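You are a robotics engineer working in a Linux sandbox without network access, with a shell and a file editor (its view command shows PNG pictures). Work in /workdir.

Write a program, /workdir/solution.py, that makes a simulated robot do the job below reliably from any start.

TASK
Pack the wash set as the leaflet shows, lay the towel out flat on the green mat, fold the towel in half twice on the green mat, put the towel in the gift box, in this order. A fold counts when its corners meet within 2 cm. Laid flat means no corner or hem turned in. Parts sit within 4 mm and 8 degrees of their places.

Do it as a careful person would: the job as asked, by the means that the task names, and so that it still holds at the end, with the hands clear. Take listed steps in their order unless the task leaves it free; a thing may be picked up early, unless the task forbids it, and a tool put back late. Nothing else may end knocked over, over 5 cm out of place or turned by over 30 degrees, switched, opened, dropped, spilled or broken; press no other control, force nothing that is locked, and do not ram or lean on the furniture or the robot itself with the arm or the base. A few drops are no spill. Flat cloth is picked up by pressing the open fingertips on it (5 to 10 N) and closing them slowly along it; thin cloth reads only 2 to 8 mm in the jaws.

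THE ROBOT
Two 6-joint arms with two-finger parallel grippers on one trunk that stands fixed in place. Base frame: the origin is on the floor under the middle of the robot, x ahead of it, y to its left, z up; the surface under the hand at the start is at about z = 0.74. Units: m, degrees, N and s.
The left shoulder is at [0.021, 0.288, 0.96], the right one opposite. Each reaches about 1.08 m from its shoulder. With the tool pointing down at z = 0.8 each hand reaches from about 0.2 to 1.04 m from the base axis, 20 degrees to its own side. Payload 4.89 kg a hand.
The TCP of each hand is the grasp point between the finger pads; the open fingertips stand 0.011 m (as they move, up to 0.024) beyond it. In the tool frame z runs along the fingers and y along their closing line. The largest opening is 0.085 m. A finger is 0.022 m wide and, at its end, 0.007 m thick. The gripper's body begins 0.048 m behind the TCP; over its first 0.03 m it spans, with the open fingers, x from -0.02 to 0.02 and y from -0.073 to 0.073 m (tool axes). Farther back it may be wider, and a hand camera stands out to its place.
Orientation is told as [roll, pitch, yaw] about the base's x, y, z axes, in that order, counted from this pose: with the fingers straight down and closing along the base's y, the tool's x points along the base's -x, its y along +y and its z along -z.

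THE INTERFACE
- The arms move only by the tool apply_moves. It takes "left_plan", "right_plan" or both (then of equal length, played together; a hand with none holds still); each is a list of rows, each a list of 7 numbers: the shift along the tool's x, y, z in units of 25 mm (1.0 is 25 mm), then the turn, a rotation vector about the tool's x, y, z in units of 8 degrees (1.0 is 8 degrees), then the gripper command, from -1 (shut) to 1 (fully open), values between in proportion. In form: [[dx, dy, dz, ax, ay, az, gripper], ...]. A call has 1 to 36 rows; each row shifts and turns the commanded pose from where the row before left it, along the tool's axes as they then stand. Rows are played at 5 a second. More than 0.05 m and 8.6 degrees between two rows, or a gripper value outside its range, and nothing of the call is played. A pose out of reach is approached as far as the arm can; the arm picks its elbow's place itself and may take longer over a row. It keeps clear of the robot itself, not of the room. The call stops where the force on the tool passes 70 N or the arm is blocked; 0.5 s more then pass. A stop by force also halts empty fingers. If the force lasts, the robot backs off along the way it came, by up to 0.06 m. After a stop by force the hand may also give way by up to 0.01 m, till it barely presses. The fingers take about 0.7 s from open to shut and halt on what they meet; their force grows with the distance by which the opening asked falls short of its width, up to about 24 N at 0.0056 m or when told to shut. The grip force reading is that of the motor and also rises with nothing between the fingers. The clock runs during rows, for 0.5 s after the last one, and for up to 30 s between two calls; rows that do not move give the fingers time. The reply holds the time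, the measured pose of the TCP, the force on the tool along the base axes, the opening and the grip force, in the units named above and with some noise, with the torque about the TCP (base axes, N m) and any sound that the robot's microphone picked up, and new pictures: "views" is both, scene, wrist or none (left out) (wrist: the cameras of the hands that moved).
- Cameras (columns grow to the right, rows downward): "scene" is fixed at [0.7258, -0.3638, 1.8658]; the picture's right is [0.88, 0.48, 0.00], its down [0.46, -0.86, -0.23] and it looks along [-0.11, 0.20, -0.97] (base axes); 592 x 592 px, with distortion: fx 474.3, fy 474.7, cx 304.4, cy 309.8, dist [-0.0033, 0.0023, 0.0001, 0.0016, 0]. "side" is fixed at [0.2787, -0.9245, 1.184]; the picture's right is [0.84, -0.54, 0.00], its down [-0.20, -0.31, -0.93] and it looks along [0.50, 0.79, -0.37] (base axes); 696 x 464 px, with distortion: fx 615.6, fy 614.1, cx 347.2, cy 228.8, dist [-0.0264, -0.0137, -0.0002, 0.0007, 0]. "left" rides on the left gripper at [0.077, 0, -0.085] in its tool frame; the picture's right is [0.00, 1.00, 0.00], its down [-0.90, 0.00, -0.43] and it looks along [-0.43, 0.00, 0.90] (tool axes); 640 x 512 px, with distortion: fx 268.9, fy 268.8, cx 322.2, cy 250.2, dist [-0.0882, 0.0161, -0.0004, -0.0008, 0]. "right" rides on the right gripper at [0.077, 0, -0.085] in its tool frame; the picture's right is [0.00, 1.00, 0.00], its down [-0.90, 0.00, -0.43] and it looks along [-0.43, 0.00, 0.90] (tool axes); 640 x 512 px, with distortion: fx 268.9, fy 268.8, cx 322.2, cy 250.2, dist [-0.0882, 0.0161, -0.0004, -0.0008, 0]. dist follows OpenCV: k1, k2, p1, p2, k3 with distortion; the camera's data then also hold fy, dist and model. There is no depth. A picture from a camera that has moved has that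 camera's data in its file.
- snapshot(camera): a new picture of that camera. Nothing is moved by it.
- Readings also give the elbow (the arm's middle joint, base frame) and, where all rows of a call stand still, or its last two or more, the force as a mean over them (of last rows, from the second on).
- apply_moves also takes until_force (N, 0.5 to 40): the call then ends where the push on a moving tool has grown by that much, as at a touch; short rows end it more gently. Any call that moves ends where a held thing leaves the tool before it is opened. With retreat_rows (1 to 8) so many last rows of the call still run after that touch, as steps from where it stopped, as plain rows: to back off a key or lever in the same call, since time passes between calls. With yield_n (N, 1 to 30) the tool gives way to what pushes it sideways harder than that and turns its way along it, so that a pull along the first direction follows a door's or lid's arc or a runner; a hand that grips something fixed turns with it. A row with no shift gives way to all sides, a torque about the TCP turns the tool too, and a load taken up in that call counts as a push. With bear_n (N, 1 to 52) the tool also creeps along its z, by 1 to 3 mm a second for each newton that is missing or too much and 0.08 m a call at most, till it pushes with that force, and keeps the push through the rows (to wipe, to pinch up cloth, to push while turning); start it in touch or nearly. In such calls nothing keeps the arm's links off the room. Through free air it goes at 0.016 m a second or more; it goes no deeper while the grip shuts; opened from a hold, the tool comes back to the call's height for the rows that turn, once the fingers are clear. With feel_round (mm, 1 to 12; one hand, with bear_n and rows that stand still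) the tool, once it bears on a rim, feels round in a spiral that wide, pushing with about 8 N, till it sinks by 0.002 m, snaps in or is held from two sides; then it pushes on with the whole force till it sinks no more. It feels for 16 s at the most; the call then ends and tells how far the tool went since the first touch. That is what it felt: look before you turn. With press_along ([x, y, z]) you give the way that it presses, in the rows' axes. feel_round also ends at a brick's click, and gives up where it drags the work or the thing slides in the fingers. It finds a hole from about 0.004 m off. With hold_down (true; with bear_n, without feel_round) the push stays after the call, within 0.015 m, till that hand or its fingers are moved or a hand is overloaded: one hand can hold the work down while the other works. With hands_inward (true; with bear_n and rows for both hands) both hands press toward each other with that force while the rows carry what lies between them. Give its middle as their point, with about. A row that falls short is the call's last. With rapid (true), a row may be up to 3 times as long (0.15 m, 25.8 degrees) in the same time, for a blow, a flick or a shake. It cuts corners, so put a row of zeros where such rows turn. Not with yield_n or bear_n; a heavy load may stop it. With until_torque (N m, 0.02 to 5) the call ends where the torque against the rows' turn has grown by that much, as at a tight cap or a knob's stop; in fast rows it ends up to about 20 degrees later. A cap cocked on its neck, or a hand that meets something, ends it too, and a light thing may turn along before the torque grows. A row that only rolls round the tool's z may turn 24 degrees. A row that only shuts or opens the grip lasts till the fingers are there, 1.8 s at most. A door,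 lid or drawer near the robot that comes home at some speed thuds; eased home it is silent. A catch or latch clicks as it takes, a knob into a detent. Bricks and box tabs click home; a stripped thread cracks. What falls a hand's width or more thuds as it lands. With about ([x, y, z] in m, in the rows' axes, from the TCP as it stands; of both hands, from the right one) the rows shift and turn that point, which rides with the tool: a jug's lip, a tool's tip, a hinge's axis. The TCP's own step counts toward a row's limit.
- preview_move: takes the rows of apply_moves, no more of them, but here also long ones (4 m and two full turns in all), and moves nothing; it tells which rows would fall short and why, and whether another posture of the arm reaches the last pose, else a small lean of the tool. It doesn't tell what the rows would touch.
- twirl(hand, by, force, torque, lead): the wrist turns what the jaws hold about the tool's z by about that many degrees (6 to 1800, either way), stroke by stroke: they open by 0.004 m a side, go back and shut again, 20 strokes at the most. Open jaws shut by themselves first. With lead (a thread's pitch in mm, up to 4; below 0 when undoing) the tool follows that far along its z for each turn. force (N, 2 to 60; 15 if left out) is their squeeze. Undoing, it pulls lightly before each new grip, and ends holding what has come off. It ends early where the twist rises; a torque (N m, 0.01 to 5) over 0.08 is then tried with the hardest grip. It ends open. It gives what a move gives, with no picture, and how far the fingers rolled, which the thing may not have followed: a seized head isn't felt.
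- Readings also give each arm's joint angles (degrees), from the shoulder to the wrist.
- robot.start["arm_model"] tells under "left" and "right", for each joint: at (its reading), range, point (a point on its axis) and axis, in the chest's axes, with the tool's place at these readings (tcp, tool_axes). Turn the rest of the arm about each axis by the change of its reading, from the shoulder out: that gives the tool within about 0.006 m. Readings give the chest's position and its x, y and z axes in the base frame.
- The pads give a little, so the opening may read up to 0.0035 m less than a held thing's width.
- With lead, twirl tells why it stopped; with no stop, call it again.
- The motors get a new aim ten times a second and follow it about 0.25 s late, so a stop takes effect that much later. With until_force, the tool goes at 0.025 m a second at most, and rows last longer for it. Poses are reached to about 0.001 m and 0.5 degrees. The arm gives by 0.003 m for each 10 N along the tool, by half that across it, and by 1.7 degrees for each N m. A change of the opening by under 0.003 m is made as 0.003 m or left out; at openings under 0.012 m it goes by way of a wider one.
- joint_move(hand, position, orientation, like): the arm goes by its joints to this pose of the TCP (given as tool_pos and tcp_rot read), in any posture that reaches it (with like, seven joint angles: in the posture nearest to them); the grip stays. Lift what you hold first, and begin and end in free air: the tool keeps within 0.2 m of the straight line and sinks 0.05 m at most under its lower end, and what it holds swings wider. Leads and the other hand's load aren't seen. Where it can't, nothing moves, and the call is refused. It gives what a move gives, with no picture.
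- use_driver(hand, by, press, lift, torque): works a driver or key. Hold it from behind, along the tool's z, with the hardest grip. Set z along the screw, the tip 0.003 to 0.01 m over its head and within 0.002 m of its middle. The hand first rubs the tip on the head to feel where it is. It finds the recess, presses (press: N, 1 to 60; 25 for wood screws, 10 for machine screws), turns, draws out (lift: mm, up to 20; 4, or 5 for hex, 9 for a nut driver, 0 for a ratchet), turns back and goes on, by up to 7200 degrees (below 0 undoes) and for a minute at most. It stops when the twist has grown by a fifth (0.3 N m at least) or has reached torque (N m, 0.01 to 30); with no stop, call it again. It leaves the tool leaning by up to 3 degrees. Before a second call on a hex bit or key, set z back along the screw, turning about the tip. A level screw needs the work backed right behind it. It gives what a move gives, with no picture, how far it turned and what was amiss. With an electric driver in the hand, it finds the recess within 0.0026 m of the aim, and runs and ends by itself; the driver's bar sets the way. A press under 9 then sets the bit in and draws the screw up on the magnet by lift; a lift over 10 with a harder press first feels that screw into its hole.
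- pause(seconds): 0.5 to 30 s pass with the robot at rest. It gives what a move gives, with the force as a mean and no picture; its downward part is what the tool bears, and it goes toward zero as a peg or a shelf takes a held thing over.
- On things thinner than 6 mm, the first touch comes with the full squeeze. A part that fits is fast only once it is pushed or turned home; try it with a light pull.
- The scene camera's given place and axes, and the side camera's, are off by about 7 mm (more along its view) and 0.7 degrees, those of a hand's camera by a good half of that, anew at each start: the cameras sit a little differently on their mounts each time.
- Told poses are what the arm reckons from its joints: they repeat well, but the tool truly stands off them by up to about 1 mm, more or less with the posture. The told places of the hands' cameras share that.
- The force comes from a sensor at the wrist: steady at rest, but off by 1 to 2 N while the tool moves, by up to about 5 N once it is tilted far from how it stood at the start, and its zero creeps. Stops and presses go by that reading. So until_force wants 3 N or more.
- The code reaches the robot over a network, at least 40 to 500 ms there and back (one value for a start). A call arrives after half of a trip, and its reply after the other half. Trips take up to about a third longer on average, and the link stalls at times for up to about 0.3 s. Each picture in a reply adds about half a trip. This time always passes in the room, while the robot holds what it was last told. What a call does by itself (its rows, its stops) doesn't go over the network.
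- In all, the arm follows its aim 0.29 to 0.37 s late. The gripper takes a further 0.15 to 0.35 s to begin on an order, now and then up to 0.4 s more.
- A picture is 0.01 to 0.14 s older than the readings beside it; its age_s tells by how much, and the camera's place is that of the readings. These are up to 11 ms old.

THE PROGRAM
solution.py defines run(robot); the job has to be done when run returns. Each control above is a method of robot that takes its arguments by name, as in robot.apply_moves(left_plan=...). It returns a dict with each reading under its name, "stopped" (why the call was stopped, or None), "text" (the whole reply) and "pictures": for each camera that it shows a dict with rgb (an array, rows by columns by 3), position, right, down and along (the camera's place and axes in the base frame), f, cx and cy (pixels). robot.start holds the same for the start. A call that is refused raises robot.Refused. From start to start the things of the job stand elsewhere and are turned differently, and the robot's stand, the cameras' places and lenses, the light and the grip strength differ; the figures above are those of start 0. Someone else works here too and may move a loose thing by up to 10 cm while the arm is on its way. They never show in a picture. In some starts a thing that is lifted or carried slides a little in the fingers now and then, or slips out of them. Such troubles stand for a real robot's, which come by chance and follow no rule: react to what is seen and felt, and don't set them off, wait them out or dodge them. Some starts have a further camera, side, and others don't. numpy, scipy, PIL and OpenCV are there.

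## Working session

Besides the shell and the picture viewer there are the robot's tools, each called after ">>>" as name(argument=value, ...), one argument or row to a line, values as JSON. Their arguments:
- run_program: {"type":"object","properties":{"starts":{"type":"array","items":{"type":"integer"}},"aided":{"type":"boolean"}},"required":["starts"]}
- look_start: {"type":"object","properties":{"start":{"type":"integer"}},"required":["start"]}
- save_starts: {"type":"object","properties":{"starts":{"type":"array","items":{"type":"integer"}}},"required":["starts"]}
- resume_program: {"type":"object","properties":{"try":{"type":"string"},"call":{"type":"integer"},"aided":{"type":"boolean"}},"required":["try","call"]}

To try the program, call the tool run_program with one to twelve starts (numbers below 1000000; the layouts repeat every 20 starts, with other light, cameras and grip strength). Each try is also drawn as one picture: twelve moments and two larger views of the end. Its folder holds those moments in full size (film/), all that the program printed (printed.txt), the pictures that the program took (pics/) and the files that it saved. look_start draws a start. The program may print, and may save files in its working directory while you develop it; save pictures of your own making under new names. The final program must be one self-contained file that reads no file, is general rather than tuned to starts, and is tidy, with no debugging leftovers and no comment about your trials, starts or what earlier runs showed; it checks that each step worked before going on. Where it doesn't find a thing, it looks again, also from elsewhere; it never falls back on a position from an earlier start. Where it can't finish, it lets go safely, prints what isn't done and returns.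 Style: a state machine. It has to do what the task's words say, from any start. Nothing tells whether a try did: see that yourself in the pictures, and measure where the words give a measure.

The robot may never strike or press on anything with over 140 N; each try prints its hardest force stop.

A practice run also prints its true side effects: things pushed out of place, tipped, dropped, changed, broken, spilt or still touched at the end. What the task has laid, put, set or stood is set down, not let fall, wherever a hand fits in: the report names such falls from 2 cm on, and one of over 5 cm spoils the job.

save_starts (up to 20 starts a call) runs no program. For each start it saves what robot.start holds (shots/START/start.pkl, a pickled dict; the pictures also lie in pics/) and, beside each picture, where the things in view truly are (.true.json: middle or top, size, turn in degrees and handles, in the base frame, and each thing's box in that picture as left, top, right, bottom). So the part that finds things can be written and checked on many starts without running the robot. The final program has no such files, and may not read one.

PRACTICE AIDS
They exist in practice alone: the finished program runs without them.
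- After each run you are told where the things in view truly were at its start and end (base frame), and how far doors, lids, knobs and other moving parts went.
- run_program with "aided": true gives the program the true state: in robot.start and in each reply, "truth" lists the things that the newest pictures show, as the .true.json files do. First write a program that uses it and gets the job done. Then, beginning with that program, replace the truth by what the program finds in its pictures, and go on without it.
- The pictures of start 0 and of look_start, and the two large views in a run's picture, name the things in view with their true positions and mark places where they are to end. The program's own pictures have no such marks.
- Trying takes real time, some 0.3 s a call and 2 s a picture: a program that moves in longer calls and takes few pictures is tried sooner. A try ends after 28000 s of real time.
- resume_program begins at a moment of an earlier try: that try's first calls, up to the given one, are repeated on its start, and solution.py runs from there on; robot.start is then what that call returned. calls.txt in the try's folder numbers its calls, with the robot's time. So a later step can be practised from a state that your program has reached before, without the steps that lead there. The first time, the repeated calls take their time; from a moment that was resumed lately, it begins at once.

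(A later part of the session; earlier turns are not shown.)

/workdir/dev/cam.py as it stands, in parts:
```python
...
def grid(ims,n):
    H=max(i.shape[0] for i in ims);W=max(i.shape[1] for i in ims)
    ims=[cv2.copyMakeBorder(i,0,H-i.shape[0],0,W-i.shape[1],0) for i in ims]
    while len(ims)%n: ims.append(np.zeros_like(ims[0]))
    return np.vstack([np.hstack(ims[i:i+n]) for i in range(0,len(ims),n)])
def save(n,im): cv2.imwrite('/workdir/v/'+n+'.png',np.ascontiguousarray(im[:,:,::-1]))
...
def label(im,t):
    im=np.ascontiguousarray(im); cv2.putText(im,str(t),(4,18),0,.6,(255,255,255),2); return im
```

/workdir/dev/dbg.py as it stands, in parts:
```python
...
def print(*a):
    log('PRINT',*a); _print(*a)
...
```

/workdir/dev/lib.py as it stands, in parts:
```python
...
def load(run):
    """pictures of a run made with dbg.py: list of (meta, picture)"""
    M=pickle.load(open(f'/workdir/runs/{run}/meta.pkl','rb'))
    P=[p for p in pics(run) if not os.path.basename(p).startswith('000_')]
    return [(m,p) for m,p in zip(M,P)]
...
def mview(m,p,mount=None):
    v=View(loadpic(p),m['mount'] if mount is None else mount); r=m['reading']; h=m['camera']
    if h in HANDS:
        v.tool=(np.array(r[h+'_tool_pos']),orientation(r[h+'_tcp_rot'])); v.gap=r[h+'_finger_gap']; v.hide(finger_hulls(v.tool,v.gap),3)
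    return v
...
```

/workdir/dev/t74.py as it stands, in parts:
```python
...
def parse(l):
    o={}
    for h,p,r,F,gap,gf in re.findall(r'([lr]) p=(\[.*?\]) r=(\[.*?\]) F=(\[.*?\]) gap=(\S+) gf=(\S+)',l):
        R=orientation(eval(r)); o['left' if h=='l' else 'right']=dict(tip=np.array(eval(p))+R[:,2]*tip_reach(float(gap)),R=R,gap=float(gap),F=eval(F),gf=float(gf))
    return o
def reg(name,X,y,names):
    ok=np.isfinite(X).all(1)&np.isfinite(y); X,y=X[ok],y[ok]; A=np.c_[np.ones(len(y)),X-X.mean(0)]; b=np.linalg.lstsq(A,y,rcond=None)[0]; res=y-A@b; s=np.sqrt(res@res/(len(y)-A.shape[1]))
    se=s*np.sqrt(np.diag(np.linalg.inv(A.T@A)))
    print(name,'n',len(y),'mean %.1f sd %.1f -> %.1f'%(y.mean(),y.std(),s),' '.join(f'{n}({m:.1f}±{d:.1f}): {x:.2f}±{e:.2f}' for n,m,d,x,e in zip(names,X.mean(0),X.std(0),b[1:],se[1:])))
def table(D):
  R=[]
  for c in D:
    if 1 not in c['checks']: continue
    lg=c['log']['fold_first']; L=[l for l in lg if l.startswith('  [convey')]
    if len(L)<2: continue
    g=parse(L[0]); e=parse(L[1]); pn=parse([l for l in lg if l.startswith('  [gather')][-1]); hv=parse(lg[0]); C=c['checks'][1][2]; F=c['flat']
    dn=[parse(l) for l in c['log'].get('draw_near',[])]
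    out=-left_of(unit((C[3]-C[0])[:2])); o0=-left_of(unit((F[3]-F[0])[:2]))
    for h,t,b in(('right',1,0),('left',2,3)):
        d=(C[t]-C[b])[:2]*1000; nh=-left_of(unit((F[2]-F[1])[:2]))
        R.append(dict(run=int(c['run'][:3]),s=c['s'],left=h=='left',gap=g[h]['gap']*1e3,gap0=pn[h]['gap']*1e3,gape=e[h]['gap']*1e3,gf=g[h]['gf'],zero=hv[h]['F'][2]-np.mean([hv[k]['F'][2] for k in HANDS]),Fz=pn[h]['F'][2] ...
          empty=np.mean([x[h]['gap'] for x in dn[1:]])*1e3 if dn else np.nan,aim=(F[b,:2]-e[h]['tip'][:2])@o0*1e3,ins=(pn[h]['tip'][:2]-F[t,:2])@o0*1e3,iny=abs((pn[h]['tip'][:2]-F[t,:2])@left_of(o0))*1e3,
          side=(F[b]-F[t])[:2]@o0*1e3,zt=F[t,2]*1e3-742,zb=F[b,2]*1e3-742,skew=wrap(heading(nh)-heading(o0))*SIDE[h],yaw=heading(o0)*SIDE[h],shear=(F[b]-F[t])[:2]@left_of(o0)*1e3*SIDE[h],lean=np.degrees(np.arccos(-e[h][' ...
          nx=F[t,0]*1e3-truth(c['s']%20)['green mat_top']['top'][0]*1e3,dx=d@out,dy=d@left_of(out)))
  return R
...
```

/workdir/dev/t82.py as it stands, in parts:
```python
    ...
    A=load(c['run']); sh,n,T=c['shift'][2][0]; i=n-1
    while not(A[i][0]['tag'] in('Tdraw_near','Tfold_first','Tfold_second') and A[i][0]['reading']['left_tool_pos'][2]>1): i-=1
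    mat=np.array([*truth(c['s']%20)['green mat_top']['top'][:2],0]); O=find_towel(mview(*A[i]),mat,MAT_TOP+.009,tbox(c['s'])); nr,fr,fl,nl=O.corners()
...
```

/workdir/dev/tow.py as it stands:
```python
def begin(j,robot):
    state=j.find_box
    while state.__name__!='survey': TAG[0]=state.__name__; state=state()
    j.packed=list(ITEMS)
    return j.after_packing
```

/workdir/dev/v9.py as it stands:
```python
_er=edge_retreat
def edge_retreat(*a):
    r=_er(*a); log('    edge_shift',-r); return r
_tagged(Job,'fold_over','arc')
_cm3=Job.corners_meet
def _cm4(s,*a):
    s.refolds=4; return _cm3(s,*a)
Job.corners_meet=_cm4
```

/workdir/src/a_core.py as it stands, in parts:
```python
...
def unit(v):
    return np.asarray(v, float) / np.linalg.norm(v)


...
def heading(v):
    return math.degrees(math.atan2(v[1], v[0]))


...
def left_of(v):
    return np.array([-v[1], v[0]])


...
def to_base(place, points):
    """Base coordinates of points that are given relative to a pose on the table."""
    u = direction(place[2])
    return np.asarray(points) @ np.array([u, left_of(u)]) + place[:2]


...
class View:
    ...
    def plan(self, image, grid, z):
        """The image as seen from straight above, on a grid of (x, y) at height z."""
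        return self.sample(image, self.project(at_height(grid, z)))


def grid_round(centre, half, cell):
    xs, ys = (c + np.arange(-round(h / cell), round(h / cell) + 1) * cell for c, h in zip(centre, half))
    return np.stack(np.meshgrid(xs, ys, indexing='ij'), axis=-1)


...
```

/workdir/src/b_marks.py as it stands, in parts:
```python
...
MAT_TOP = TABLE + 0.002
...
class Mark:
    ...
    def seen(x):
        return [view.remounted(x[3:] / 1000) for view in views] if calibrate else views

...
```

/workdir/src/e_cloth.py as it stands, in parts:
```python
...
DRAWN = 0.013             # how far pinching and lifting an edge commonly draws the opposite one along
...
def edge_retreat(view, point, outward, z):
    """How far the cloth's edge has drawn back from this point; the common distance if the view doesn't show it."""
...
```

>>> run_program(
  starts=[118,119,120,121,122,123,124,125,127,128,129,132],
  aided=true,
)

```text
start 118: the program ran to its end; ended at 274 s after 110 calls; force stops 0; side effects: none; picture: runs/028_start118/film.png
truly, at the start (base frame, m): tooth mug middle [0.679, -0.554, 0.785], turned -123.0 degrees; shampoo bottle middle [0.559, -0.169, 0.786], turned -160.0 degrees; shower gel bottle middle [0.602, -0.432, 0.786], turned -50.0 degrees; toothpaste tube middle [0.619, -0.139, 0.793], turned 121.0 degrees; travel toothbrush middle [0.624, -0.329, 0.797], turned -77.0 degrees; guest soap middle [0.574, -0.351, 0.773], turned -49.0 degrees; floss pack middle [0.604, -0.268, 0.769], turned 64.0 degrees; towel middle [0.742, 0.356, 0.758], its own corners [[0.747, 0.446, 0.744], [0.793, 0.331, 0.743], [0.664, 0.226, 0.745], [0.668, 0.423, 0.744]], 38% lying open; green mat top [0.72, 0.105, 0.742], turned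 -90.0 degrees; gift box top [0.775, -0.218, 0.744], turned -90.0 degrees; gift box middle [0.775, -0.28, 0.76], turned -90.0 degrees
truly, at the end (base frame, m): tooth mug middle [0.679, -0.554, 0.785], turned -123.0 degrees; shampoo bottle middle [0.559, -0.169, 0.786], turned -160.0 degrees; shower gel bottle middle [0.602, -0.432, 0.786], turned -50.0 degrees; toothpaste tube middle [0.619, -0.139, 0.793], turned 121.0 degrees; travel toothbrush middle [0.624, -0.329, 0.797], turned -77.0 degrees; guest soap middle [0.574, -0.351, 0.773], turned -49.0 degrees; floss pack middle [0.604, -0.268, 0.769], turned 64.0 degrees; towel middle [0.774, -0.218, 0.756], its own corners [[0.712, -0.288, 0.769], [0.701, -0.281, 0.747], [0.697, -0.285, 0.753], [0.697, -0.286, 0.758]], 26% lying open; green mat top [0.72, 0.105, 0.742], turned -90.0 degrees; gift box top [0.775, -0.218, 0.744], turned -90.0 degrees
drag*2 spread*2 check_fold*2

start 119: the program ran to its end; ended at 238 s after 91 calls; force stops 0; side effects: none; picture: runs/028_start119/film.png
truly, at the start (base frame, m): tooth mug middle [0.656, -0.285, 0.785], turned 76.0 degrees; shampoo bottle middle [0.653, -0.154, 0.786], turned -167.0 degrees; shower gel bottle middle [0.727, -0.462, 0.786], turned 48.0 degrees; toothpaste tube middle [0.727, -0.265, 0.793], turned -98.0 degrees; travel toothbrush middle [0.738, -0.343, 0.797], turned -85.0 degrees; guest soap middle [0.709, -0.4, 0.773], turned 11.0 degrees; floss pack middle [0.715, -0.152, 0.769], turned 22.0 degrees; towel middle [0.875, 0.393, 0.76], its own corners [[0.894, 0.478, 0.744], [0.908, 0.36, 0.742], [0.8, 0.292, 0.745], [0.818, 0.477, 0.743]], 34% lying open; green mat top [0.82, 0.105, 0.742], turned -90.0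 degrees; gift box top [0.875, -0.218, 0.744], turned -90.0 degrees
truly, at the end (base frame, m): tooth mug middle [0.656, -0.285, 0.785], turned 76.0 degrees; shampoo bottle middle [0.653, -0.154, 0.786], turned -167.0 degrees; shower gel bottle middle [0.727, -0.462, 0.786], turned 48.0 degrees; toothpaste tube middle [0.727, -0.265, 0.793], turned -98.0 degrees; travel toothbrush middle [0.738, -0.343, 0.797], turned -85.0 degrees; guest soap middle [0.709, -0.4, 0.773], turned 11.0 degrees; floss pack middle [0.715, -0.152, 0.769], turned 22.0 degrees; towel middle [0.871, -0.22, 0.756], its own corners [[0.797, -0.287, 0.758], [0.793, -0.285, 0.752], [0.804, -0.287, 0.747], [0.807, -0.29, 0.764]], 27% lying open; green mat top [0.82, 0.105, 0.742], turned -90.0 degrees; gift box top [0.875, -0.218, 0.744], turned -90.0 degrees
check_fold*2

start 120: the program ran to its end; ended at 236 s after 91 calls; force stops 0; side effects: none; picture: runs/028_start120/film.png
truly, at the start (base frame, m): tooth mug middle [0.62, -0.503, 0.785], turned -72.0 degrees; shampoo bottle middle [0.649, -0.416, 0.786], turned 130.0 degrees; shower gel bottle middle [0.771, -0.551, 0.786], turned -139.0 degrees; toothpaste tube middle [0.59, -0.313, 0.793], turned 129.0 degrees; travel toothbrush middle [0.639, -0.353, 0.797], turned -66.0 degrees; guest soap middle [0.636, -0.256, 0.773], turned 0.0 degrees; floss pack middle [0.585, -0.167, 0.769], turned 69.0 degrees; towel middle [0.763, 0.457, 0.759], its own corners [[0.733, 0.541, 0.745], [0.813, 0.446, 0.742], [0.751, 0.326, 0.743], [0.667, 0.498, 0.744]], 35% lying open; green mat top [0.77, 0.105, 0.742], turned -90.0 degrees; gift box top [0.825, -0.218, 0.744], turned -90.0 degrees; gift box middle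 [0.825, -0.28, 0.76], turned -90.0 degrees
truly, at the end (base frame, m): tooth mug middle [0.62, -0.503, 0.785], turned -72.0 degrees; shampoo bottle middle [0.649, -0.416, 0.786], turned 130.0 degrees; shower gel bottle middle [0.771, -0.551, 0.786], turned -139.0 degrees; toothpaste tube middle [0.59, -0.313, 0.793], turned 129.0 degrees; travel toothbrush middle [0.639, -0.353, 0.797], turned -66.0 degrees; guest soap middle [0.636, -0.256, 0.773], turned 0.0 degrees; floss pack middle [0.585, -0.167, 0.769], turned 69.0 degrees; towel middle [0.825, -0.216, 0.757], its own corners [[0.749, -0.282, 0.759], [0.75, -0.277, 0.751], [0.756, -0.285, 0.747], [0.758, -0.286, 0.763]], 26% lying open; green mat top [0.77, 0.105, 0.742], turned -90.0 degrees; gift box top [0.825, -0.218, 0.744], turned -90.0 degrees
check_fold*2

start 121: the program ran to its end; ended at 220 s after 91 calls; force stops 0; side effects: none; picture: runs/028_start121/film.png
truly, at the start (base frame, m): tooth mug middle [0.572, -0.392, 0.785], turned -103.0 degrees; shampoo bottle middle [0.54, -0.22, 0.786], turned 53.0 degrees; shower gel bottle middle [0.577, -0.323, 0.786], turned 8.0 degrees; toothpaste tube middle [0.601, -0.193, 0.793], turned -7.0 degrees; travel toothbrush middle [0.633, -0.353, 0.797], turned -88.0 degrees; guest soap middle [0.609, -0.511, 0.773], turned 16.0 degrees; floss pack middle [0.622, -0.27, 0.769], turned -4.0 degrees; towel middle [0.742, 0.375, 0.758], its own corners [[0.744, 0.464, 0.744], [0.793, 0.35, 0.742], [0.681, 0.243, 0.745], [0.665, 0.439, 0.744]], 37% lying open; green mat top [0.72, 0.105, 0.742], turned -90.0 degrees; gift box top [0.775, -0.218, 0.744], turned -90.0 degrees; gift box middle [0.775, -0.28, 0.76], turned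 -90.0 degrees
truly, at the end (base frame, m): tooth mug middle [0.572, -0.392, 0.785], turned -103.0 degrees; shampoo bottle middle [0.54, -0.22, 0.786], turned 53.0 degrees; shower gel bottle middle [0.577, -0.323, 0.786], turned 8.0 degrees; toothpaste tube middle [0.601, -0.193, 0.793], turned -7.0 degrees; travel toothbrush middle [0.633, -0.353, 0.797], turned -88.0 degrees; guest soap middle [0.609, -0.511, 0.773], turned 16.0 degrees; floss pack middle [0.622, -0.27, 0.769], turned -4.0 degrees; towel middle [0.768, -0.215, 0.756], its own corners [[0.694, -0.284, 0.759], [0.692, -0.28, 0.751], [0.698, -0.285, 0.747], [0.706, -0.287, 0.764]], 26% lying open; green mat top [0.72, 0.105, 0.742], turned -90.0 degrees; gift box top [0.775, -0.218, 0.744], turned -90.0 degrees
check_fold*2

start 122: the program ran to its end; ended at 215 s after 93 calls; force stops 0; side effects: none; picture: runs/028_start122/film.png
truly, at the start (base frame, m): tooth mug middle [0.671, -0.368, 0.785], turned 72.0 degrees; shampoo bottle middle [0.669, -0.066, 0.786], turned -80.0 degrees; shower gel bottle middle [0.66, -0.228, 0.786], turned -23.0 degrees; toothpaste tube middle [0.719, -0.14, 0.793], turned 104.0 degrees; travel toothbrush middle [0.694, -0.276, 0.797], turned -84.0 degrees; guest soap middle [0.649, -0.148, 0.773], turned -60.0 degrees; floss pack middle [0.722, -0.214, 0.769], turned -32.0 degrees; towel middle [0.803, 0.422, 0.759], its own corners [[0.814, 0.511, 0.744], [0.844, 0.391, 0.742], [0.729, 0.309, 0.745], [0.732, 0.508, 0.743]], 37% lying open; green mat top [0.82, 0.155, 0.742], turned -90.0 degrees; gift box top [0.875, -0.168, 0.744], turned -90.0 degrees; gift box middle [0.875, -0.23, 0.76], turned -90.0 degrees
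truly, at the end (base frame, m): tooth mug middle [0.671, -0.368, 0.785], turned 72.0 degrees; shampoo bottle middle [0.669, -0.066, 0.786], turned -80.0 degrees; shower gel bottle middle [0.66, -0.228, 0.786], turned -23.0 degrees; toothpaste tube middle [0.719, -0.14, 0.793], turned 103.0 degrees; travel toothbrush middle [0.694, -0.276, 0.797], turned -84.0 degrees; guest soap middle [0.649, -0.148, 0.773], turned -60.0 degrees; floss pack middle [0.722, -0.214, 0.769], turned -32.0 degrees; towel middle [0.873, -0.164, 0.756], its own corners [[0.796, -0.232, 0.76], [0.798, -0.232, 0.753], [0.804, -0.232, 0.748], [0.811, -0.237, 0.764]], 26% lying open; green mat top [0.82, 0.155, 0.742], turned -90.0 degrees; gift box top [0.875, -0.168, 0.744], turned -90.0 degrees
spread*2 check_fold*2

start 123: the program ran to its end; ended at 248 s after 91 calls; force stops 0; side effects: none; picture: runs/028_start123/film.png
truly, at the start (base frame, m): tooth mug middle [0.508, -0.223, 0.785], turned 44.0 degrees; shampoo bottle middle [0.55, -0.039, 0.786], turned -28.0 degrees; shower gel bottle middle [0.571, -0.312, 0.786], turned -108.0 degrees; toothpaste tube middle [0.513, -0.37, 0.793], turned -112.0 degrees; travel toothbrush middle [0.506, -0.127, 0.797], turned -116.0 degrees; guest soap middle [0.721, -0.423, 0.773], turned 87.0 degrees; floss pack middle [0.547, -0.119, 0.769], turned -96.0 degrees; towel middle [0.605, 0.449, 0.758], its own corners [[0.61, 0.538, 0.744], [0.655, 0.422, 0.743], [0.535, 0.32, 0.745], [0.532, 0.512, 0.743]], 37% lying open; green mat top [0.67, 0.205, 0.742], turned -90.0 degrees; gift box top [0.725, -0.118, 0.744], turned -90.0 degrees; gift box middle [0.725, -0.18, 0.76], turned -90.0 degrees
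truly, at the end (base frame, m): tooth mug middle [0.508, -0.223, 0.785], turned 44.0 degrees; shampoo bottle middle [0.55, -0.039, 0.786], turned -28.0 degrees; shower gel bottle middle [0.571, -0.312, 0.786], turned -108.0 degrees; toothpaste tube middle [0.513, -0.37, 0.793], turned -112.0 degrees; travel toothbrush middle [0.506, -0.127, 0.797], turned -116.0 degrees; guest soap middle [0.721, -0.423, 0.773], turned 87.0 degrees; floss pack middle [0.547, -0.119, 0.769], turned -96.0 degrees; towel middle [0.721, -0.112, 0.756], its own corners [[0.653, -0.181, 0.755], [0.645, -0.166, 0.749], [0.657, -0.186, 0.752], [0.656, -0.189, 0.761]], 26% lying open; green mat top [0.67, 0.205, 0.742], turned -90.0 degrees; gift box top [0.725, -0.118, 0.744], turned -90.0 degrees
check_fold*2

start 124: the program ran to its end; ended at 222 s after 94 calls; force stops 0; side effects: none; picture: runs/028_start124/film.png
truly, at the start (base frame, m): tooth mug middle [0.687, -0.471, 0.785], turned -111.0 degrees; shampoo bottle middle [0.653, -0.11, 0.786], turned 24.0 degrees; shower gel bottle middle [0.645, -0.347, 0.786], turned -9.0 degrees; toothpaste tube middle [0.725, -0.211, 0.793], turned -164.0 degrees; travel toothbrush middle [0.676, -0.3, 0.797], turned -93.0 degrees; guest soap middle [0.629, -0.163, 0.773], turned -10.0 degrees; floss pack middle [0.714, -0.15, 0.769], turned 143.0 degrees; towel middle [0.801, 0.359, 0.759], its own corners [[0.825, 0.445, 0.744], [0.838, 0.321, 0.742], [0.7, 0.261, 0.745], [0.755, 0.454, 0.743]], 37% lying open; green mat top [0.82, 0.105, 0.742], turned -90.0 degrees; gift box top [0.875, -0.218, 0.744], turned -90.0 degrees; gift box middle [0.875, -0.28, 0.76], turned -90.0 degrees
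truly, at the end (base frame, m): tooth mug middle [0.687, -0.471, 0.785], turned -111.0 degrees; shampoo bottle middle [0.653, -0.11, 0.786], turned 24.0 degrees; shower gel bottle middle [0.645, -0.347, 0.786], turned -9.0 degrees; toothpaste tube middle [0.725, -0.212, 0.793], turned -163.0 degrees; travel toothbrush middle [0.676, -0.3, 0.797], turned -93.0 degrees; guest soap middle [0.629, -0.163, 0.773], turned -10.0 degrees; floss pack middle [0.714, -0.15, 0.769], turned 143.0 degrees; towel middle [0.871, -0.215, 0.757], its own corners [[0.799, -0.285, 0.758], [0.793, -0.273, 0.752], [0.805, -0.285, 0.75], [0.805, -0.286, 0.763]], 26% lying open; green mat top [0.82, 0.105, 0.742], turned -90.0 degrees; gift box top [0.875, -0.218, 0.744], turned -90.0 degrees
spread*2 check_fold*2

start 125: the program ran to its end; ended at 226 s after 91 calls; force stops 0; side effects: none; picture: runs/028_start125/film.png
truly, at the start (base frame, m): tooth mug middle [0.623, -0.402, 0.785], turned -177.0 degrees; shampoo bottle middle [0.664, -0.189, 0.786], turned 11.0 degrees; shower gel bottle middle [0.745, -0.547, 0.786], turned -156.0 degrees; toothpaste tube middle [0.706, -0.131, 0.793], turned -45.0 degrees; travel toothbrush middle [0.686, -0.241, 0.797], turned -74.0 degrees; guest soap middle [0.661, -0.316, 0.773], turned -68.0 degrees; floss pack middle [0.713, -0.413, 0.769], turned -167.0 degrees; towel middle [0.786, 0.403, 0.759], its own corners [[0.785, 0.491, 0.744], [0.837, 0.38, 0.742], [0.737, 0.278, 0.745], [0.708, 0.461, 0.744]], 36% lying open; green mat top [0.82, 0.105, 0.742], turned -90.0 degrees; gift box top [0.875, -0.218, 0.744], turned -90.0 degrees; gift box middle [0.875, -0.28, 0.76], turned -90.0 degrees
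truly, at the end (base frame, m): tooth mug middle [0.623, -0.402, 0.785], turned -177.0 degrees; shampoo bottle middle [0.664, -0.189, 0.786], turned 11.0 degrees; shower gel bottle middle [0.745, -0.547, 0.786], turned -156.0 degrees; toothpaste tube middle [0.706, -0.131, 0.793], turned -45.0 degrees; travel toothbrush middle [0.686, -0.241, 0.797], turned -74.0 degrees; guest soap middle [0.661, -0.316, 0.773], turned -68.0 degrees; floss pack middle [0.713, -0.413, 0.769], turned -167.0 degrees; towel middle [0.874, -0.217, 0.757], its own corners [[0.798, -0.281, 0.757], [0.797, -0.279, 0.749], [0.811, -0.292, 0.748], [0.804, -0.285, 0.765]], 28% lying open; green mat top [0.82, 0.105, 0.742], turned -90.0 degrees; gift box top [0.875, -0.218, 0.744], turned -90.0 degrees
check_fold*2

start 127: the program ran to its end; ended at 239 s after 91 calls; force stops 0; side effects: none; picture: runs/028_start127/film.png
truly, at the start (base frame, m): tooth mug middle [0.616, -0.329, 0.785], turned 85.0 degrees; shampoo bottle middle [0.601, -0.022, 0.786], turned 101.0 degrees; shower gel bottle middle [0.685, -0.39, 0.786], turned 63.0 degrees; toothpaste tube middle [0.624, -0.189, 0.793], turned -125.0 degrees; travel toothbrush middle [0.586, -0.135, 0.797], turned -113.0 degrees; guest soap middle [0.644, -0.086, 0.773], turned 86.0 degrees; floss pack middle [0.654, -0.023, 0.769], turned -61.0 degrees; towel middle [0.784, 0.523, 0.758], its own corners [[0.739, 0.604, 0.745], [0.835, 0.525, 0.742], [0.785, 0.388, 0.745], [0.68, 0.556, 0.743]], 36% lying open; green mat top [0.77, 0.205, 0.742], turned -90.0 degrees; gift box top [0.825, -0.118, 0.744], turned -90.0 degrees; gift box middle [0.825, -0.18, 0.76], turned -90.0 degrees
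truly, at the end (base frame, m): tooth mug middle [0.616, -0.329, 0.785], turned 85.0 degrees; shampoo bottle middle [0.601, -0.022, 0.786], turned 101.0 degrees; shower gel bottle middle [0.685, -0.39, 0.786], turned 63.0 degrees; toothpaste tube middle [0.624, -0.189, 0.793], turned -125.0 degrees; travel toothbrush middle [0.586, -0.135, 0.797], turned -113.0 degrees; guest soap middle [0.644, -0.086, 0.773], turned 86.0 degrees; floss pack middle [0.654, -0.023, 0.769], turned -61.0 degrees; towel middle [0.821, -0.116, 0.756], its own corners [[0.743, -0.18, 0.758], [0.749, -0.188, 0.751], [0.756, -0.185, 0.747], [0.756, -0.182, 0.765]], 25% lying open; green mat top [0.77, 0.205, 0.742], turned -90.0 degrees; gift box top [0.825, -0.118, 0.744], turned -90.0 degrees
check_fold*2

start 128: the program ran to its end; ended at 214 s after 91 calls; force stops 0; side effects: none; picture: runs/028_start128/film.png
truly, at the start (base frame, m): tooth mug middle [0.761, -0.538, 0.785], turned 99.0 degrees; shampoo bottle middle [0.741, -0.417, 0.786], turned 61.0 degrees; shower gel bottle middle [0.675, -0.169, 0.786], turned 28.0 degrees; toothpaste tube middle [0.758, -0.309, 0.793], turned -45.0 degrees; travel toothbrush middle [0.738, -0.358, 0.797], turned -80.0 degrees; guest soap middle [0.754, -0.189, 0.773], turned -118.0 degrees; floss pack middle [0.688, -0.269, 0.769], turned -97.0 degrees; towel middle [0.915, 0.367, 0.757], its own corners [[0.931, 0.455, 0.743], [0.957, 0.333, 0.743], [0.829, 0.259, 0.743], [0.856, 0.445, 0.744]], 37% lying open; green mat top [0.87, 0.055, 0.742], turned -90.0 degrees; gift box top [0.925, -0.268, 0.744], turned -90.0 degrees
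truly, at the end (base frame, m): tooth mug middle [0.761, -0.538, 0.785], turned 99.0 degrees; shampoo bottle middle [0.741, -0.417, 0.786], turned 61.0 degrees; shower gel bottle middle [0.675, -0.169, 0.786], turned 28.0 degrees; toothpaste tube middle [0.758, -0.309, 0.793], turned -45.0 degrees; travel toothbrush middle [0.738, -0.358, 0.797], turned -80.0 degrees; guest soap middle [0.754, -0.189, 0.773], turned -118.0 degrees; floss pack middle [0.688, -0.269, 0.769], turned -97.0 degrees; towel middle [0.924, -0.268, 0.757], its own corners [[0.845, -0.33, 0.758], [0.847, -0.328, 0.751], [0.856, -0.34, 0.747], [0.855, -0.335, 0.764]], 27% lying open; green mat top [0.87, 0.055, 0.742], turned -90.0 degrees; gift box top [0.925, -0.268, 0.744], turned -90.0 degrees
check_fold*2

start 129: the program ran to its end; ended at 202 s after 91 calls; force stops 0; side effects: none; picture: runs/028_start129/film.png
truly, at the start (base frame, m): tooth mug middle [0.651, -0.5, 0.785], turned -124.0 degrees; shampoo bottle middle [0.614, -0.181, 0.786], turned -1.0 degrees; shower gel bottle middle [0.65, -0.424, 0.786], turned 74.0 degrees; toothpaste tube middle [0.636, -0.259, 0.793], turned 7.0 degrees; travel toothbrush middle [0.664, -0.344, 0.797], turned -105.0 degrees; guest soap middle [0.612, -0.316, 0.773], turned -79.0 degrees; floss pack middle [0.563, -0.175, 0.769], turned 88.0 degrees; towel middle [0.742, 0.357, 0.757], its own corners [[0.73, 0.445, 0.744], [0.798, 0.341, 0.743], [0.687, 0.219, 0.745], [0.655, 0.413, 0.743]], 37% lying open; green mat top [0.77, 0.055, 0.742], turned -90.0 degrees; gift box top [0.825, -0.268, 0.744], turned -90.0 degrees
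truly, at the end (base frame, m): tooth mug middle [0.651, -0.5, 0.785], turned -124.0 degrees; shampoo bottle middle [0.614, -0.181, 0.786], turned -1.0 degrees; shower gel bottle middle [0.65, -0.424, 0.786], turned 74.0 degrees; toothpaste tube middle [0.636, -0.259, 0.793], turned 7.0 degrees; travel toothbrush middle [0.664, -0.344, 0.797], turned -105.0 degrees; guest soap middle [0.612, -0.316, 0.773], turned -79.0 degrees; floss pack middle [0.563, -0.175, 0.769], turned 88.0 degrees; towel middle [0.823, -0.263, 0.757], its own corners [[0.749, -0.334, 0.757], [0.746, -0.322, 0.751], [0.754, -0.332, 0.747], [0.756, -0.336, 0.762]], 25% lying open; green mat top [0.77, 0.055, 0.742], turned -90.0 degrees; gift box top [0.825, -0.268, 0.744], turned -90.0 degrees
check_fold*2

start 132: the program ran to its end; ended at 259 s after 101 calls; force stops 0; side effects: none; picture: runs/028_start132/film.png
truly, at the start (base frame, m): tooth mug middle [0.515, -0.485, 0.785], turned 53.0 degrees; shampoo bottle middle [0.541, -0.285, 0.786], turned 13.0 degrees; shower gel bottle middle [0.53, -0.218, 0.786], turned -157.0 degrees; toothpaste tube middle [0.645, -0.541, 0.793], turned -22.0 degrees; travel toothbrush middle [0.561, -0.347, 0.797], turned -106.0 degrees; guest soap middle [0.539, -0.415, 0.773], turned 179.0 degrees; floss pack middle [0.51, -0.347, 0.769], turned -149.0 degrees; towel middle [0.652, 0.308, 0.758], its own corners [[0.646, 0.398, 0.744], [0.705, 0.29, 0.742], [0.589, 0.168, 0.745], [0.57, 0.365, 0.744]], 37% lying open; green mat top [0.67, 0.055, 0.742], turned -90.0 degrees; gift box top [0.725, -0.268, 0.744], turned -90.0 degrees; gift box middle [0.725, -0.33, 0.76], turned -90.0 degrees
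truly, at the end (base frame, m): tooth mug middle [0.515, -0.485, 0.785], turned 53.0 degrees; shampoo bottle middle [0.541, -0.285, 0.786], turned 13.0 degrees; shower gel bottle middle [0.53, -0.218, 0.786], turned -157.0 degrees; toothpaste tube middle [0.645, -0.541, 0.793], turned -22.0 degrees; travel toothbrush middle [0.561, -0.347, 0.797], turned -106.0 degrees; guest soap middle [0.539, -0.415, 0.773], turned 179.0 degrees; floss pack middle [0.51, -0.347, 0.769], turned -149.0 degrees; towel middle [0.717, -0.267, 0.756], its own corners [[0.646, -0.337, 0.758], [0.641, -0.33, 0.748], [0.655, -0.336, 0.747], [0.65, -0.337, 0.765]], 26% lying open; green mat top [0.67, 0.055, 0.742], turned -90.0 degrees; gift box top [0.725, -0.268, 0.744], turned -90.0 degrees
drag*2 check_fold*2
```

```bash
cd /workdir/dev; python3 cz.py 028; grep -h "edge_shift" ../runs/028_*/log.txt | awk '{printf "%.0f ", $2*1000; if(NR%3==0) printf "| "}'
```

```text
118 L 2,-10   R 2,-3    est 11 |F2 3,-3 2,-6 3,8 =14 est 15 |box 4,-4 5,-4 7,11 =15 est 15
119 L -1,-9   R -3,-6   est 11 |F2 -2,-6 0,-2 -1,5 =11 est 9 |box -2,-11 0,-7 3,3 =15 est 16
120 L 1,-10   R -10,-3  est 11 |F2 -10,-3 -2,-1 -3,5 =11 est 6 |box -8,-6 -3,-7 1,2 =12 est 10
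121 L 2,-9    R -4,-3   est 11 |F2 -3,-3 0,-1 0,8 =11 est 9 |box -5,-6 -1,-4 2,8 =16 est 12
122 L 0,-9    R -1,-5   est 10 |F2 -1,-4 -1,-7 1,5 =12 est 13 |box 0,-6 0,-8 5,7 =16 est 14
123 L -6,-14  R -19,-7  est 21 |F2 -20,-6 -6,-4 0,-3 =21 est 19 |box -20,-12 -5,-4 3,-1 =25 est 25
124 L 3,-10   R -11,-7  est 15 |F2 -10,-7 2,2 0,4 =15 est 16 |box -12,-12 0,-6 1,0 =18 est 17
125 L -2,-14  R -11,-10 est 16 |F2 -11,-9 -10,-9 -9,-5 =14 est 14 |box -13,-14 -11,-13 -7,-7 =19 est 29
127 L 5,-8    R 5,-3    est 11 |F2 4,-3 -3,-10 -6,0 =10 est 12 |box 3,-7 -5,-13 -3,0 =14 est 13
128 L -2,-12  R -12,-7  est 14 |F2 -12,-7 -10,-9 -8,1 =14 est 12 |box -12,-9 -10,-11 -5,-1 =15 est 13
129 L 5,-10   R -9,-3   est 12 |F2 -9,-2 5,3 2,7 =15 est 5 |box -10,-8 2,-5 4,2 =17 est 18
132 L 5,-15   R -6,-7   est 17 |F2 -4,-8 0,-6 -4,-4 =9 est 6 |box -6,-14 1,-9 1,-5 =15 est 13
-16 -12 -14 | -10 -16 -14 | -16 -19 -14 | -10 -12 -12 | -10 -14 -10 | -9 -14 -16 | -9 -12 -14 | -10 -14 -16 | -12 -16 -14 | -4 -12 -10 | -12 -12 -12 | -16 -18 -16 | 
```

```bash
cd /workdir/dev; python3 cz.py 026 027 028 >/dev/null; cat > t87.py <<'E'
from t74 import *
import warnings; warnings.simplefilter('ignore')
D=pickle.load(open('/tmp/cz.pkl','rb')); R=[]
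for c in D:
    t=table([c])
    for j,r in enumerate(t):
        s=c['shift'][1]; r['sh']=s[j][0] if s else np.nan; r['tsh']=np.nan
        if s:
            F=c['flat']; o0=-left_of(unit((F[3]-F[0])[:2])); r['tsh']=(s[j][2]-F)[3*j,:2]@o0*1e3
        r['odx']=t[1-j]['dx']; R.append(r)
pickle.dump(R,open('/tmp/R.pkl','wb'))
K='s sh tsh gap gape gf Fz aim ins iny side zt skew lean ze zp nx dx'.split()
for left in(0,1):
    print(' '.join('%5s'%k for k in K))
    for r in R:
        if r['left']==left and r['run']==28: print(' '.join('%5.1f'%r[k] if k!='s' else '%5d'%r[k] for k in K))
for left in(0,1):
    Z=[r for r in R if r['left']==left and r['run']!=27 and abs(r['dx'])<40]; col=lambda *k:np.array([[float(r[x]) for x in k] for r in Z])
    for K in('aim tsh gap','aim tsh gap gf','aim tsh gap gf ins side zt'): reg('LR'[1-left],col(*K.split()),col('dx')[:,0],K.split())
E
python3 t87.py
```

```text
    s    sh   tsh   gap  gape    gf    Fz   aim   ins   iny  side    zt  skew  lean    ze    zp    nx    dx
  118 -15.5 -17.9   6.1   6.5  17.6   6.7  50.5  22.1  14.8 295.0   3.0   0.4   0.1  14.5   2.2 -166.0   2.0
  119 -10.5 -12.0   7.3   7.3  10.1   7.0  44.3  20.0  14.1 288.0   8.0  -1.6   5.9  14.8   2.3 -154.0  -3.1
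  120 -15.5 -14.1   3.9   3.9   6.3   7.6  38.5  18.2  13.0 291.0   8.0  -0.9   3.9  14.8   2.8 -129.0 -10.1
  121  -9.6 -12.1   4.4   4.4  28.6   7.5  32.0  19.1  11.7 293.3   9.0  -0.5   0.1  12.8   3.6 -124.0  -4.1
  122 -10.1  -9.0   4.4   4.4  28.3   6.8  32.5  20.5  13.2 289.9   8.0  -0.9  15.8  16.9   2.4 -148.0  -1.1
  123  -8.6 -11.0   6.7   6.7   8.3   8.2  37.8  16.9  13.8 290.0   7.0  -1.0   0.2  14.1   2.0 -160.0 -18.9
  124  -8.6 -10.8   4.8   4.4   4.4   5.2  29.9  18.0  12.2 287.6   7.0  -0.9   8.0  16.0   2.5 -155.0 -11.2
  125 -10.5 -14.1   3.6   3.6  37.4   5.8  32.6  16.1  13.5 290.2   6.0  -1.4  10.0  16.5   2.4 -154.0 -11.1
  127 -11.5 -12.0   4.7   4.7  35.0   7.1  34.4  20.1  15.9 289.0  10.0  -1.4   9.6  16.5   4.5 -150.0   4.9
  128  -3.7  -8.0   6.5   4.4   6.6   6.2  29.4  17.4  14.3 289.1   6.0  -1.5  16.1  17.0   2.5 -156.0 -12.1
  129 -12.5 -15.0   3.7   3.7   7.4   6.5  35.4  18.2   9.9 291.0  10.0  -1.2   0.2  14.5   2.3 -159.0  -9.2
  132 -16.4 -17.1   6.7   6.7  16.9   7.4  53.2  20.6  14.3 295.0   9.0  -0.2   0.1  15.0   2.4 -150.0  -6.3
    s    sh   tsh   gap  gape    gf    Fz   aim   ins   iny  side    zt  skew  lean    ze    zp    nx    dx
  118 -11.5 -15.0   6.1   6.1   6.1   7.3  44.7  21.4  15.5 293.1   3.0  -0.4   0.0  13.6   2.7 -157.0   1.9
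  119 -16.4 -20.1   5.3   5.3  15.4   7.7  55.1  19.8  13.0 296.1   3.0   1.6   0.1  14.5   3.6 -158.0  -1.1
  120 -19.4 -19.8   3.9   3.9  41.4   6.3  53.9  18.8  15.2 295.9   3.0   0.9   0.2  14.2   2.8 -140.0   0.6
  121 -12.5 -14.7   4.4   4.4  28.5   7.6  40.0  22.5  17.0 296.1   3.0   0.5   0.2  14.0   3.5 -148.0   1.8
  122 -13.5 -15.8   4.4   4.4  28.5   7.6  44.4  20.9  16.5 294.8   3.0   0.9   0.2  14.1   2.6 -160.0  -0.2
  123 -13.5 -14.0   5.9   5.9   5.6   7.0  50.1  17.6  15.2 295.0   3.0   1.0   0.2  13.7   1.6 -168.0  -5.7
  124 -12.5 -14.4   4.4   4.4  27.7   7.5  39.1  19.4  17.8 292.2   3.0   0.9   0.1  14.2   1.9 -144.0   2.7
  125 -13.5 -14.8   4.4   4.4  36.6   7.2  47.7  17.7  14.2 297.1   3.0   1.4   0.2  13.1   2.0 -176.0  -2.1
  127 -16.4 -18.9   6.0   6.0   5.2   5.8  55.1  24.1  14.0 296.0   3.0   1.4   0.3  13.5   3.0 -160.0   4.8
  128 -12.5 -13.9   4.7   4.7  20.6   7.0  45.4  20.7  15.2 297.0   3.0   1.5   6.0  15.2   1.7 -170.0  -2.2
  129 -11.5 -14.0   4.4   4.4  38.3   7.9  39.5  20.1  17.8 296.9   3.0   1.2   0.3  13.9   3.1 -167.0   4.2
  132 -18.4 -19.8   4.4   4.8  26.6   6.8  53.2  21.5  13.6 295.8   3.0   0.2   0.4  13.4   3.9 -160.0   4.3
R n 69 mean -8.7 sd 6.1 -> 5.2 aim(49.1±8.8): -0.33±0.12 tsh(-14.4±3.9): -1.15±0.22 gap(5.1±1.2): 0.81±0.64
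R n 69 mean -8.7 sd 6.1 -> 4.9 aim(49.1±8.8): -0.36±0.11 tsh(-14.4±3.9): -1.13±0.21 gap(5.1±1.2): 1.89±0.70 gf(20.6±12.9): 0.17±0.06
R n 69 mean -8.7 sd 6.1 -> 4.1 aim(49.1±8.8): -0.31±0.10 tsh(-14.4±3.9): -1.35±0.20 gap(5.1±1.2): 0.83±0.65 gf(20.6±12.9): 0.11±0.05 ins(19.1±1.7): 1.85±0.36 side(293.0±3.0): -0.34±0.26 zt(5.8±2.7): 0.49±0.22
L n 69 mean -2.9 sd 4.7 -> 3.1 aim(50.1±5.4): -0.89±0.13 tsh(-15.2±3.0): -1.76±0.19 gap(4.9±0.8): 1.83±0.63
L n 69 mean -2.9 sd 4.7 -> 3.1 aim(50.1±5.4): -0.89±0.13 tsh(-15.2±3.0): -1.75±0.19 gap(4.9±0.8): 1.98±0.82 gf(24.4±12.3): 0.01±0.05
L n 69 mean -2.9 sd 4.7 -> 2.9 aim(50.1±5.4): -0.65±0.14 tsh(-15.2±3.0): -1.61±0.19 gap(4.9±0.8): 0.61±0.88 gf(24.4±12.3): 0.01±0.04 ins(19.4±1.7): 0.79±0.25 side(294.7±2.4): -0.38±0.19 zt(4.2±2.3): 0.26±0.17
```

```bash
cd /workdir/dev; cat > t88.py <<'E'
from t74 import *
import warnings; warnings.simplefilter('ignore')
D=pickle.load(open('/tmp/cz.pkl','rb')); R=[]; tiles=[]; seen=set()
for c in D:
    t=table([c]); first=c['run'] not in seen; seen.add(c['run'])
    if not t: continue
    A=load(c['run']); n=[i for i,(m,p) in enumerate(A) if p==c['corner'][1][0][0][1]][0]; i=n
    while A[i][0]['tag']!='Tfold_first' or A[i][0]['reading']['left_tool_pos'][2]>.9: i-=1
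    hov={'right':A[i-1],'left':A[i]}
    if hov['right'][0]['camera']!='right': hov={'right':A[i],'left':A[i-1]}
    pn=parse([l for l in c['log']['fold_first'] if l.startswith('  [gather')][-1]); F=c['flat']; o0=-left_of(unit((F[2]-F[1])[:2]))
    for j,h in enumerate(('right','left')):
        r=t[j]; s=c['shift'][1]; r['sh']=s[j][0] if s else np.nan; r['first']=first
        r['tsh']=(s[j][2]-F)[3*j,:2]@o0*1e3 if s else np.nan
        m,p=hov[h]; assert m['camera']==h; v=mview(m,p); tip=pn[h]['tip'][:2]
        pt=tip-.0205*o0; r['mins']=20.5-(edge_retreat(v,pt-DRAWN*o0,-o0,MAT_TOP+.003)-DRAWN)*1e3
        if r['run']==28:
            g=to_base(np.array([*pt,heading(o0)]),grid_round((0.01,0),(.05,.05),.0005))[::-1,::-1]; im=np.ascontiguousarray(v.plan(v.rgb,g,MAT_TOP+.003)); im[v.plan(v.hidden,g,MAT_TOP+.003)>0]//=2
            cv2.circle(im,(100,120),3,(255,0,0)); tiles.append(label(im,f"{h[0]} {r['ins']:.0f} {r['mins']:.0f} dx{r['dx']:.0f}"))
        R.append(r)
pickle.dump(R,open('/tmp/R.pkl','wb')); save('a',grid(tiles,8))
for left in(0,1):
    Z=[r for r in R if r['left']==left and abs(r['dx'])<40]; col=lambda *k:np.array([[float(r[x]) for x in k] for r in Z])
    reg('ins',col('mins'),col('ins')[:,0],['mins']); reg('mins',col('first','zt'),col('mins')[:,0],['first','zt'])
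    for K in('aim gap gf mins first','aim tsh gap gf first','aim tsh gap gf mins','aim tsh gap gf mins first','aim sh gap gf mins first'): reg('LR'[1-left],col(*K.split()),col('dx')[:,0],K.split())
E
python3 t88.py
```

```text
ins n 113 mean 19.1 sd 1.7 -> 1.0 mins(20.1±1.6): 0.84±0.06
mins n 113 mean 20.1 sd 1.6 -> 1.5 first(0.3±0.5): 0.02±0.42 zt(5.6±2.7): -0.24±0.07
R n 113 mean -6.6 sd 7.1 -> 6.8 aim(46.3±8.1): -0.21±0.10 gap(5.0±1.1): 0.98±0.84 gf(20.1±12.8): 0.11±0.06 mins(20.1±1.6): 1.17±0.45 first(0.3±0.5): -1.30±1.56
R n 69 mean -8.7 sd 6.1 -> 5.0 aim(49.1±8.8): -0.34±0.13 tsh(-14.4±3.9): -1.13±0.21 gap(5.1±1.2): 1.84±0.72 gf(20.6±12.9): 0.17±0.06 first(0.3±0.5): 0.54±1.60
R n 69 mean -8.7 sd 6.1 -> 4.4 aim(49.1±8.8): -0.41±0.10 tsh(-14.4±3.9): -1.20±0.19 gap(5.1±1.2): 0.98±0.66 gf(20.6±12.9): 0.12±0.05 mins(20.1±1.6): 1.56±0.37
R n 69 mean -8.7 sd 6.1 -> 4.4 aim(49.1±8.8): -0.37±0.11 tsh(-14.4±3.9): -1.19±0.19 gap(5.1±1.2): 0.90±0.67 gf(20.6±12.9): 0.12±0.05 mins(20.1±1.6): 1.57±0.37 first(0.3±0.5): 0.81±1.42
R n 60 mean -8.7 sd 6.0 -> 4.2 aim(50.1±8.9): -0.28±0.12 sh(-12.8±4.0): -1.05±0.19 gap(5.2±1.2): 0.75±0.72 gf(19.8±12.9): 0.12±0.05 mins(20.2±1.6): 1.33±0.39 first(0.4±0.5): 1.22±1.59
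ins n 112 mean 19.6 sd 1.7 -> 1.5 mins(20.8±1.0): 0.97±0.14
mins n 112 mean 20.8 sd 1.0 -> 0.9 first(0.3±0.5): -0.04±0.20 zt(4.2±2.3): -0.17±0.04
L n 112 mean -2.2 sd 5.8 -> 5.5 aim(49.1±5.0): -0.15±0.13 gap(4.9±0.8): 1.51±1.15 gf(23.7±12.5): 0.22±0.07 mins(20.8±1.0): -0.13±0.55 first(0.3±0.5): 1.72±1.14
L n 69 mean -2.9 sd 4.7 -> 3.1 aim(50.1±5.4): -1.00±0.15 tsh(-15.2±3.0): -1.92±0.22 gap(4.9±0.8): 2.14±0.82 gf(24.4±12.3): 0.00±0.05 first(0.3±0.5): -1.23±0.92
L n 69 mean -2.9 sd 4.7 -> 3.1 aim(50.1±5.4): -0.90±0.13 tsh(-15.2±3.0): -1.77±0.19 gap(4.9±0.8): 2.02±0.82 gf(24.4±12.3): 0.02±0.05 mins(20.8±1.0): -0.25±0.41
L n 69 mean -2.9 sd 4.7 -> 3.1 aim(50.1±5.4): -0.99±0.15 tsh(-15.2±3.0): -1.91±0.22 gap(4.9±0.8): 2.16±0.83 gf(24.4±12.3): 0.01±0.05 mins(20.8±1.0): -0.13±0.42 first(0.3±0.5): -1.15±0.96
L n 69 mean -2.9 sd 4.7 -> 3.6 aim(50.1±5.4): -0.84±0.18 sh(-12.5±3.3): -1.56±0.25 gap(4.9±0.8): 1.98±0.97 gf(24.4±12.3): -0.00±0.06 mins(20.8±1.0): 0.13±0.50 first(0.3±0.5): -2.72±1.33
```

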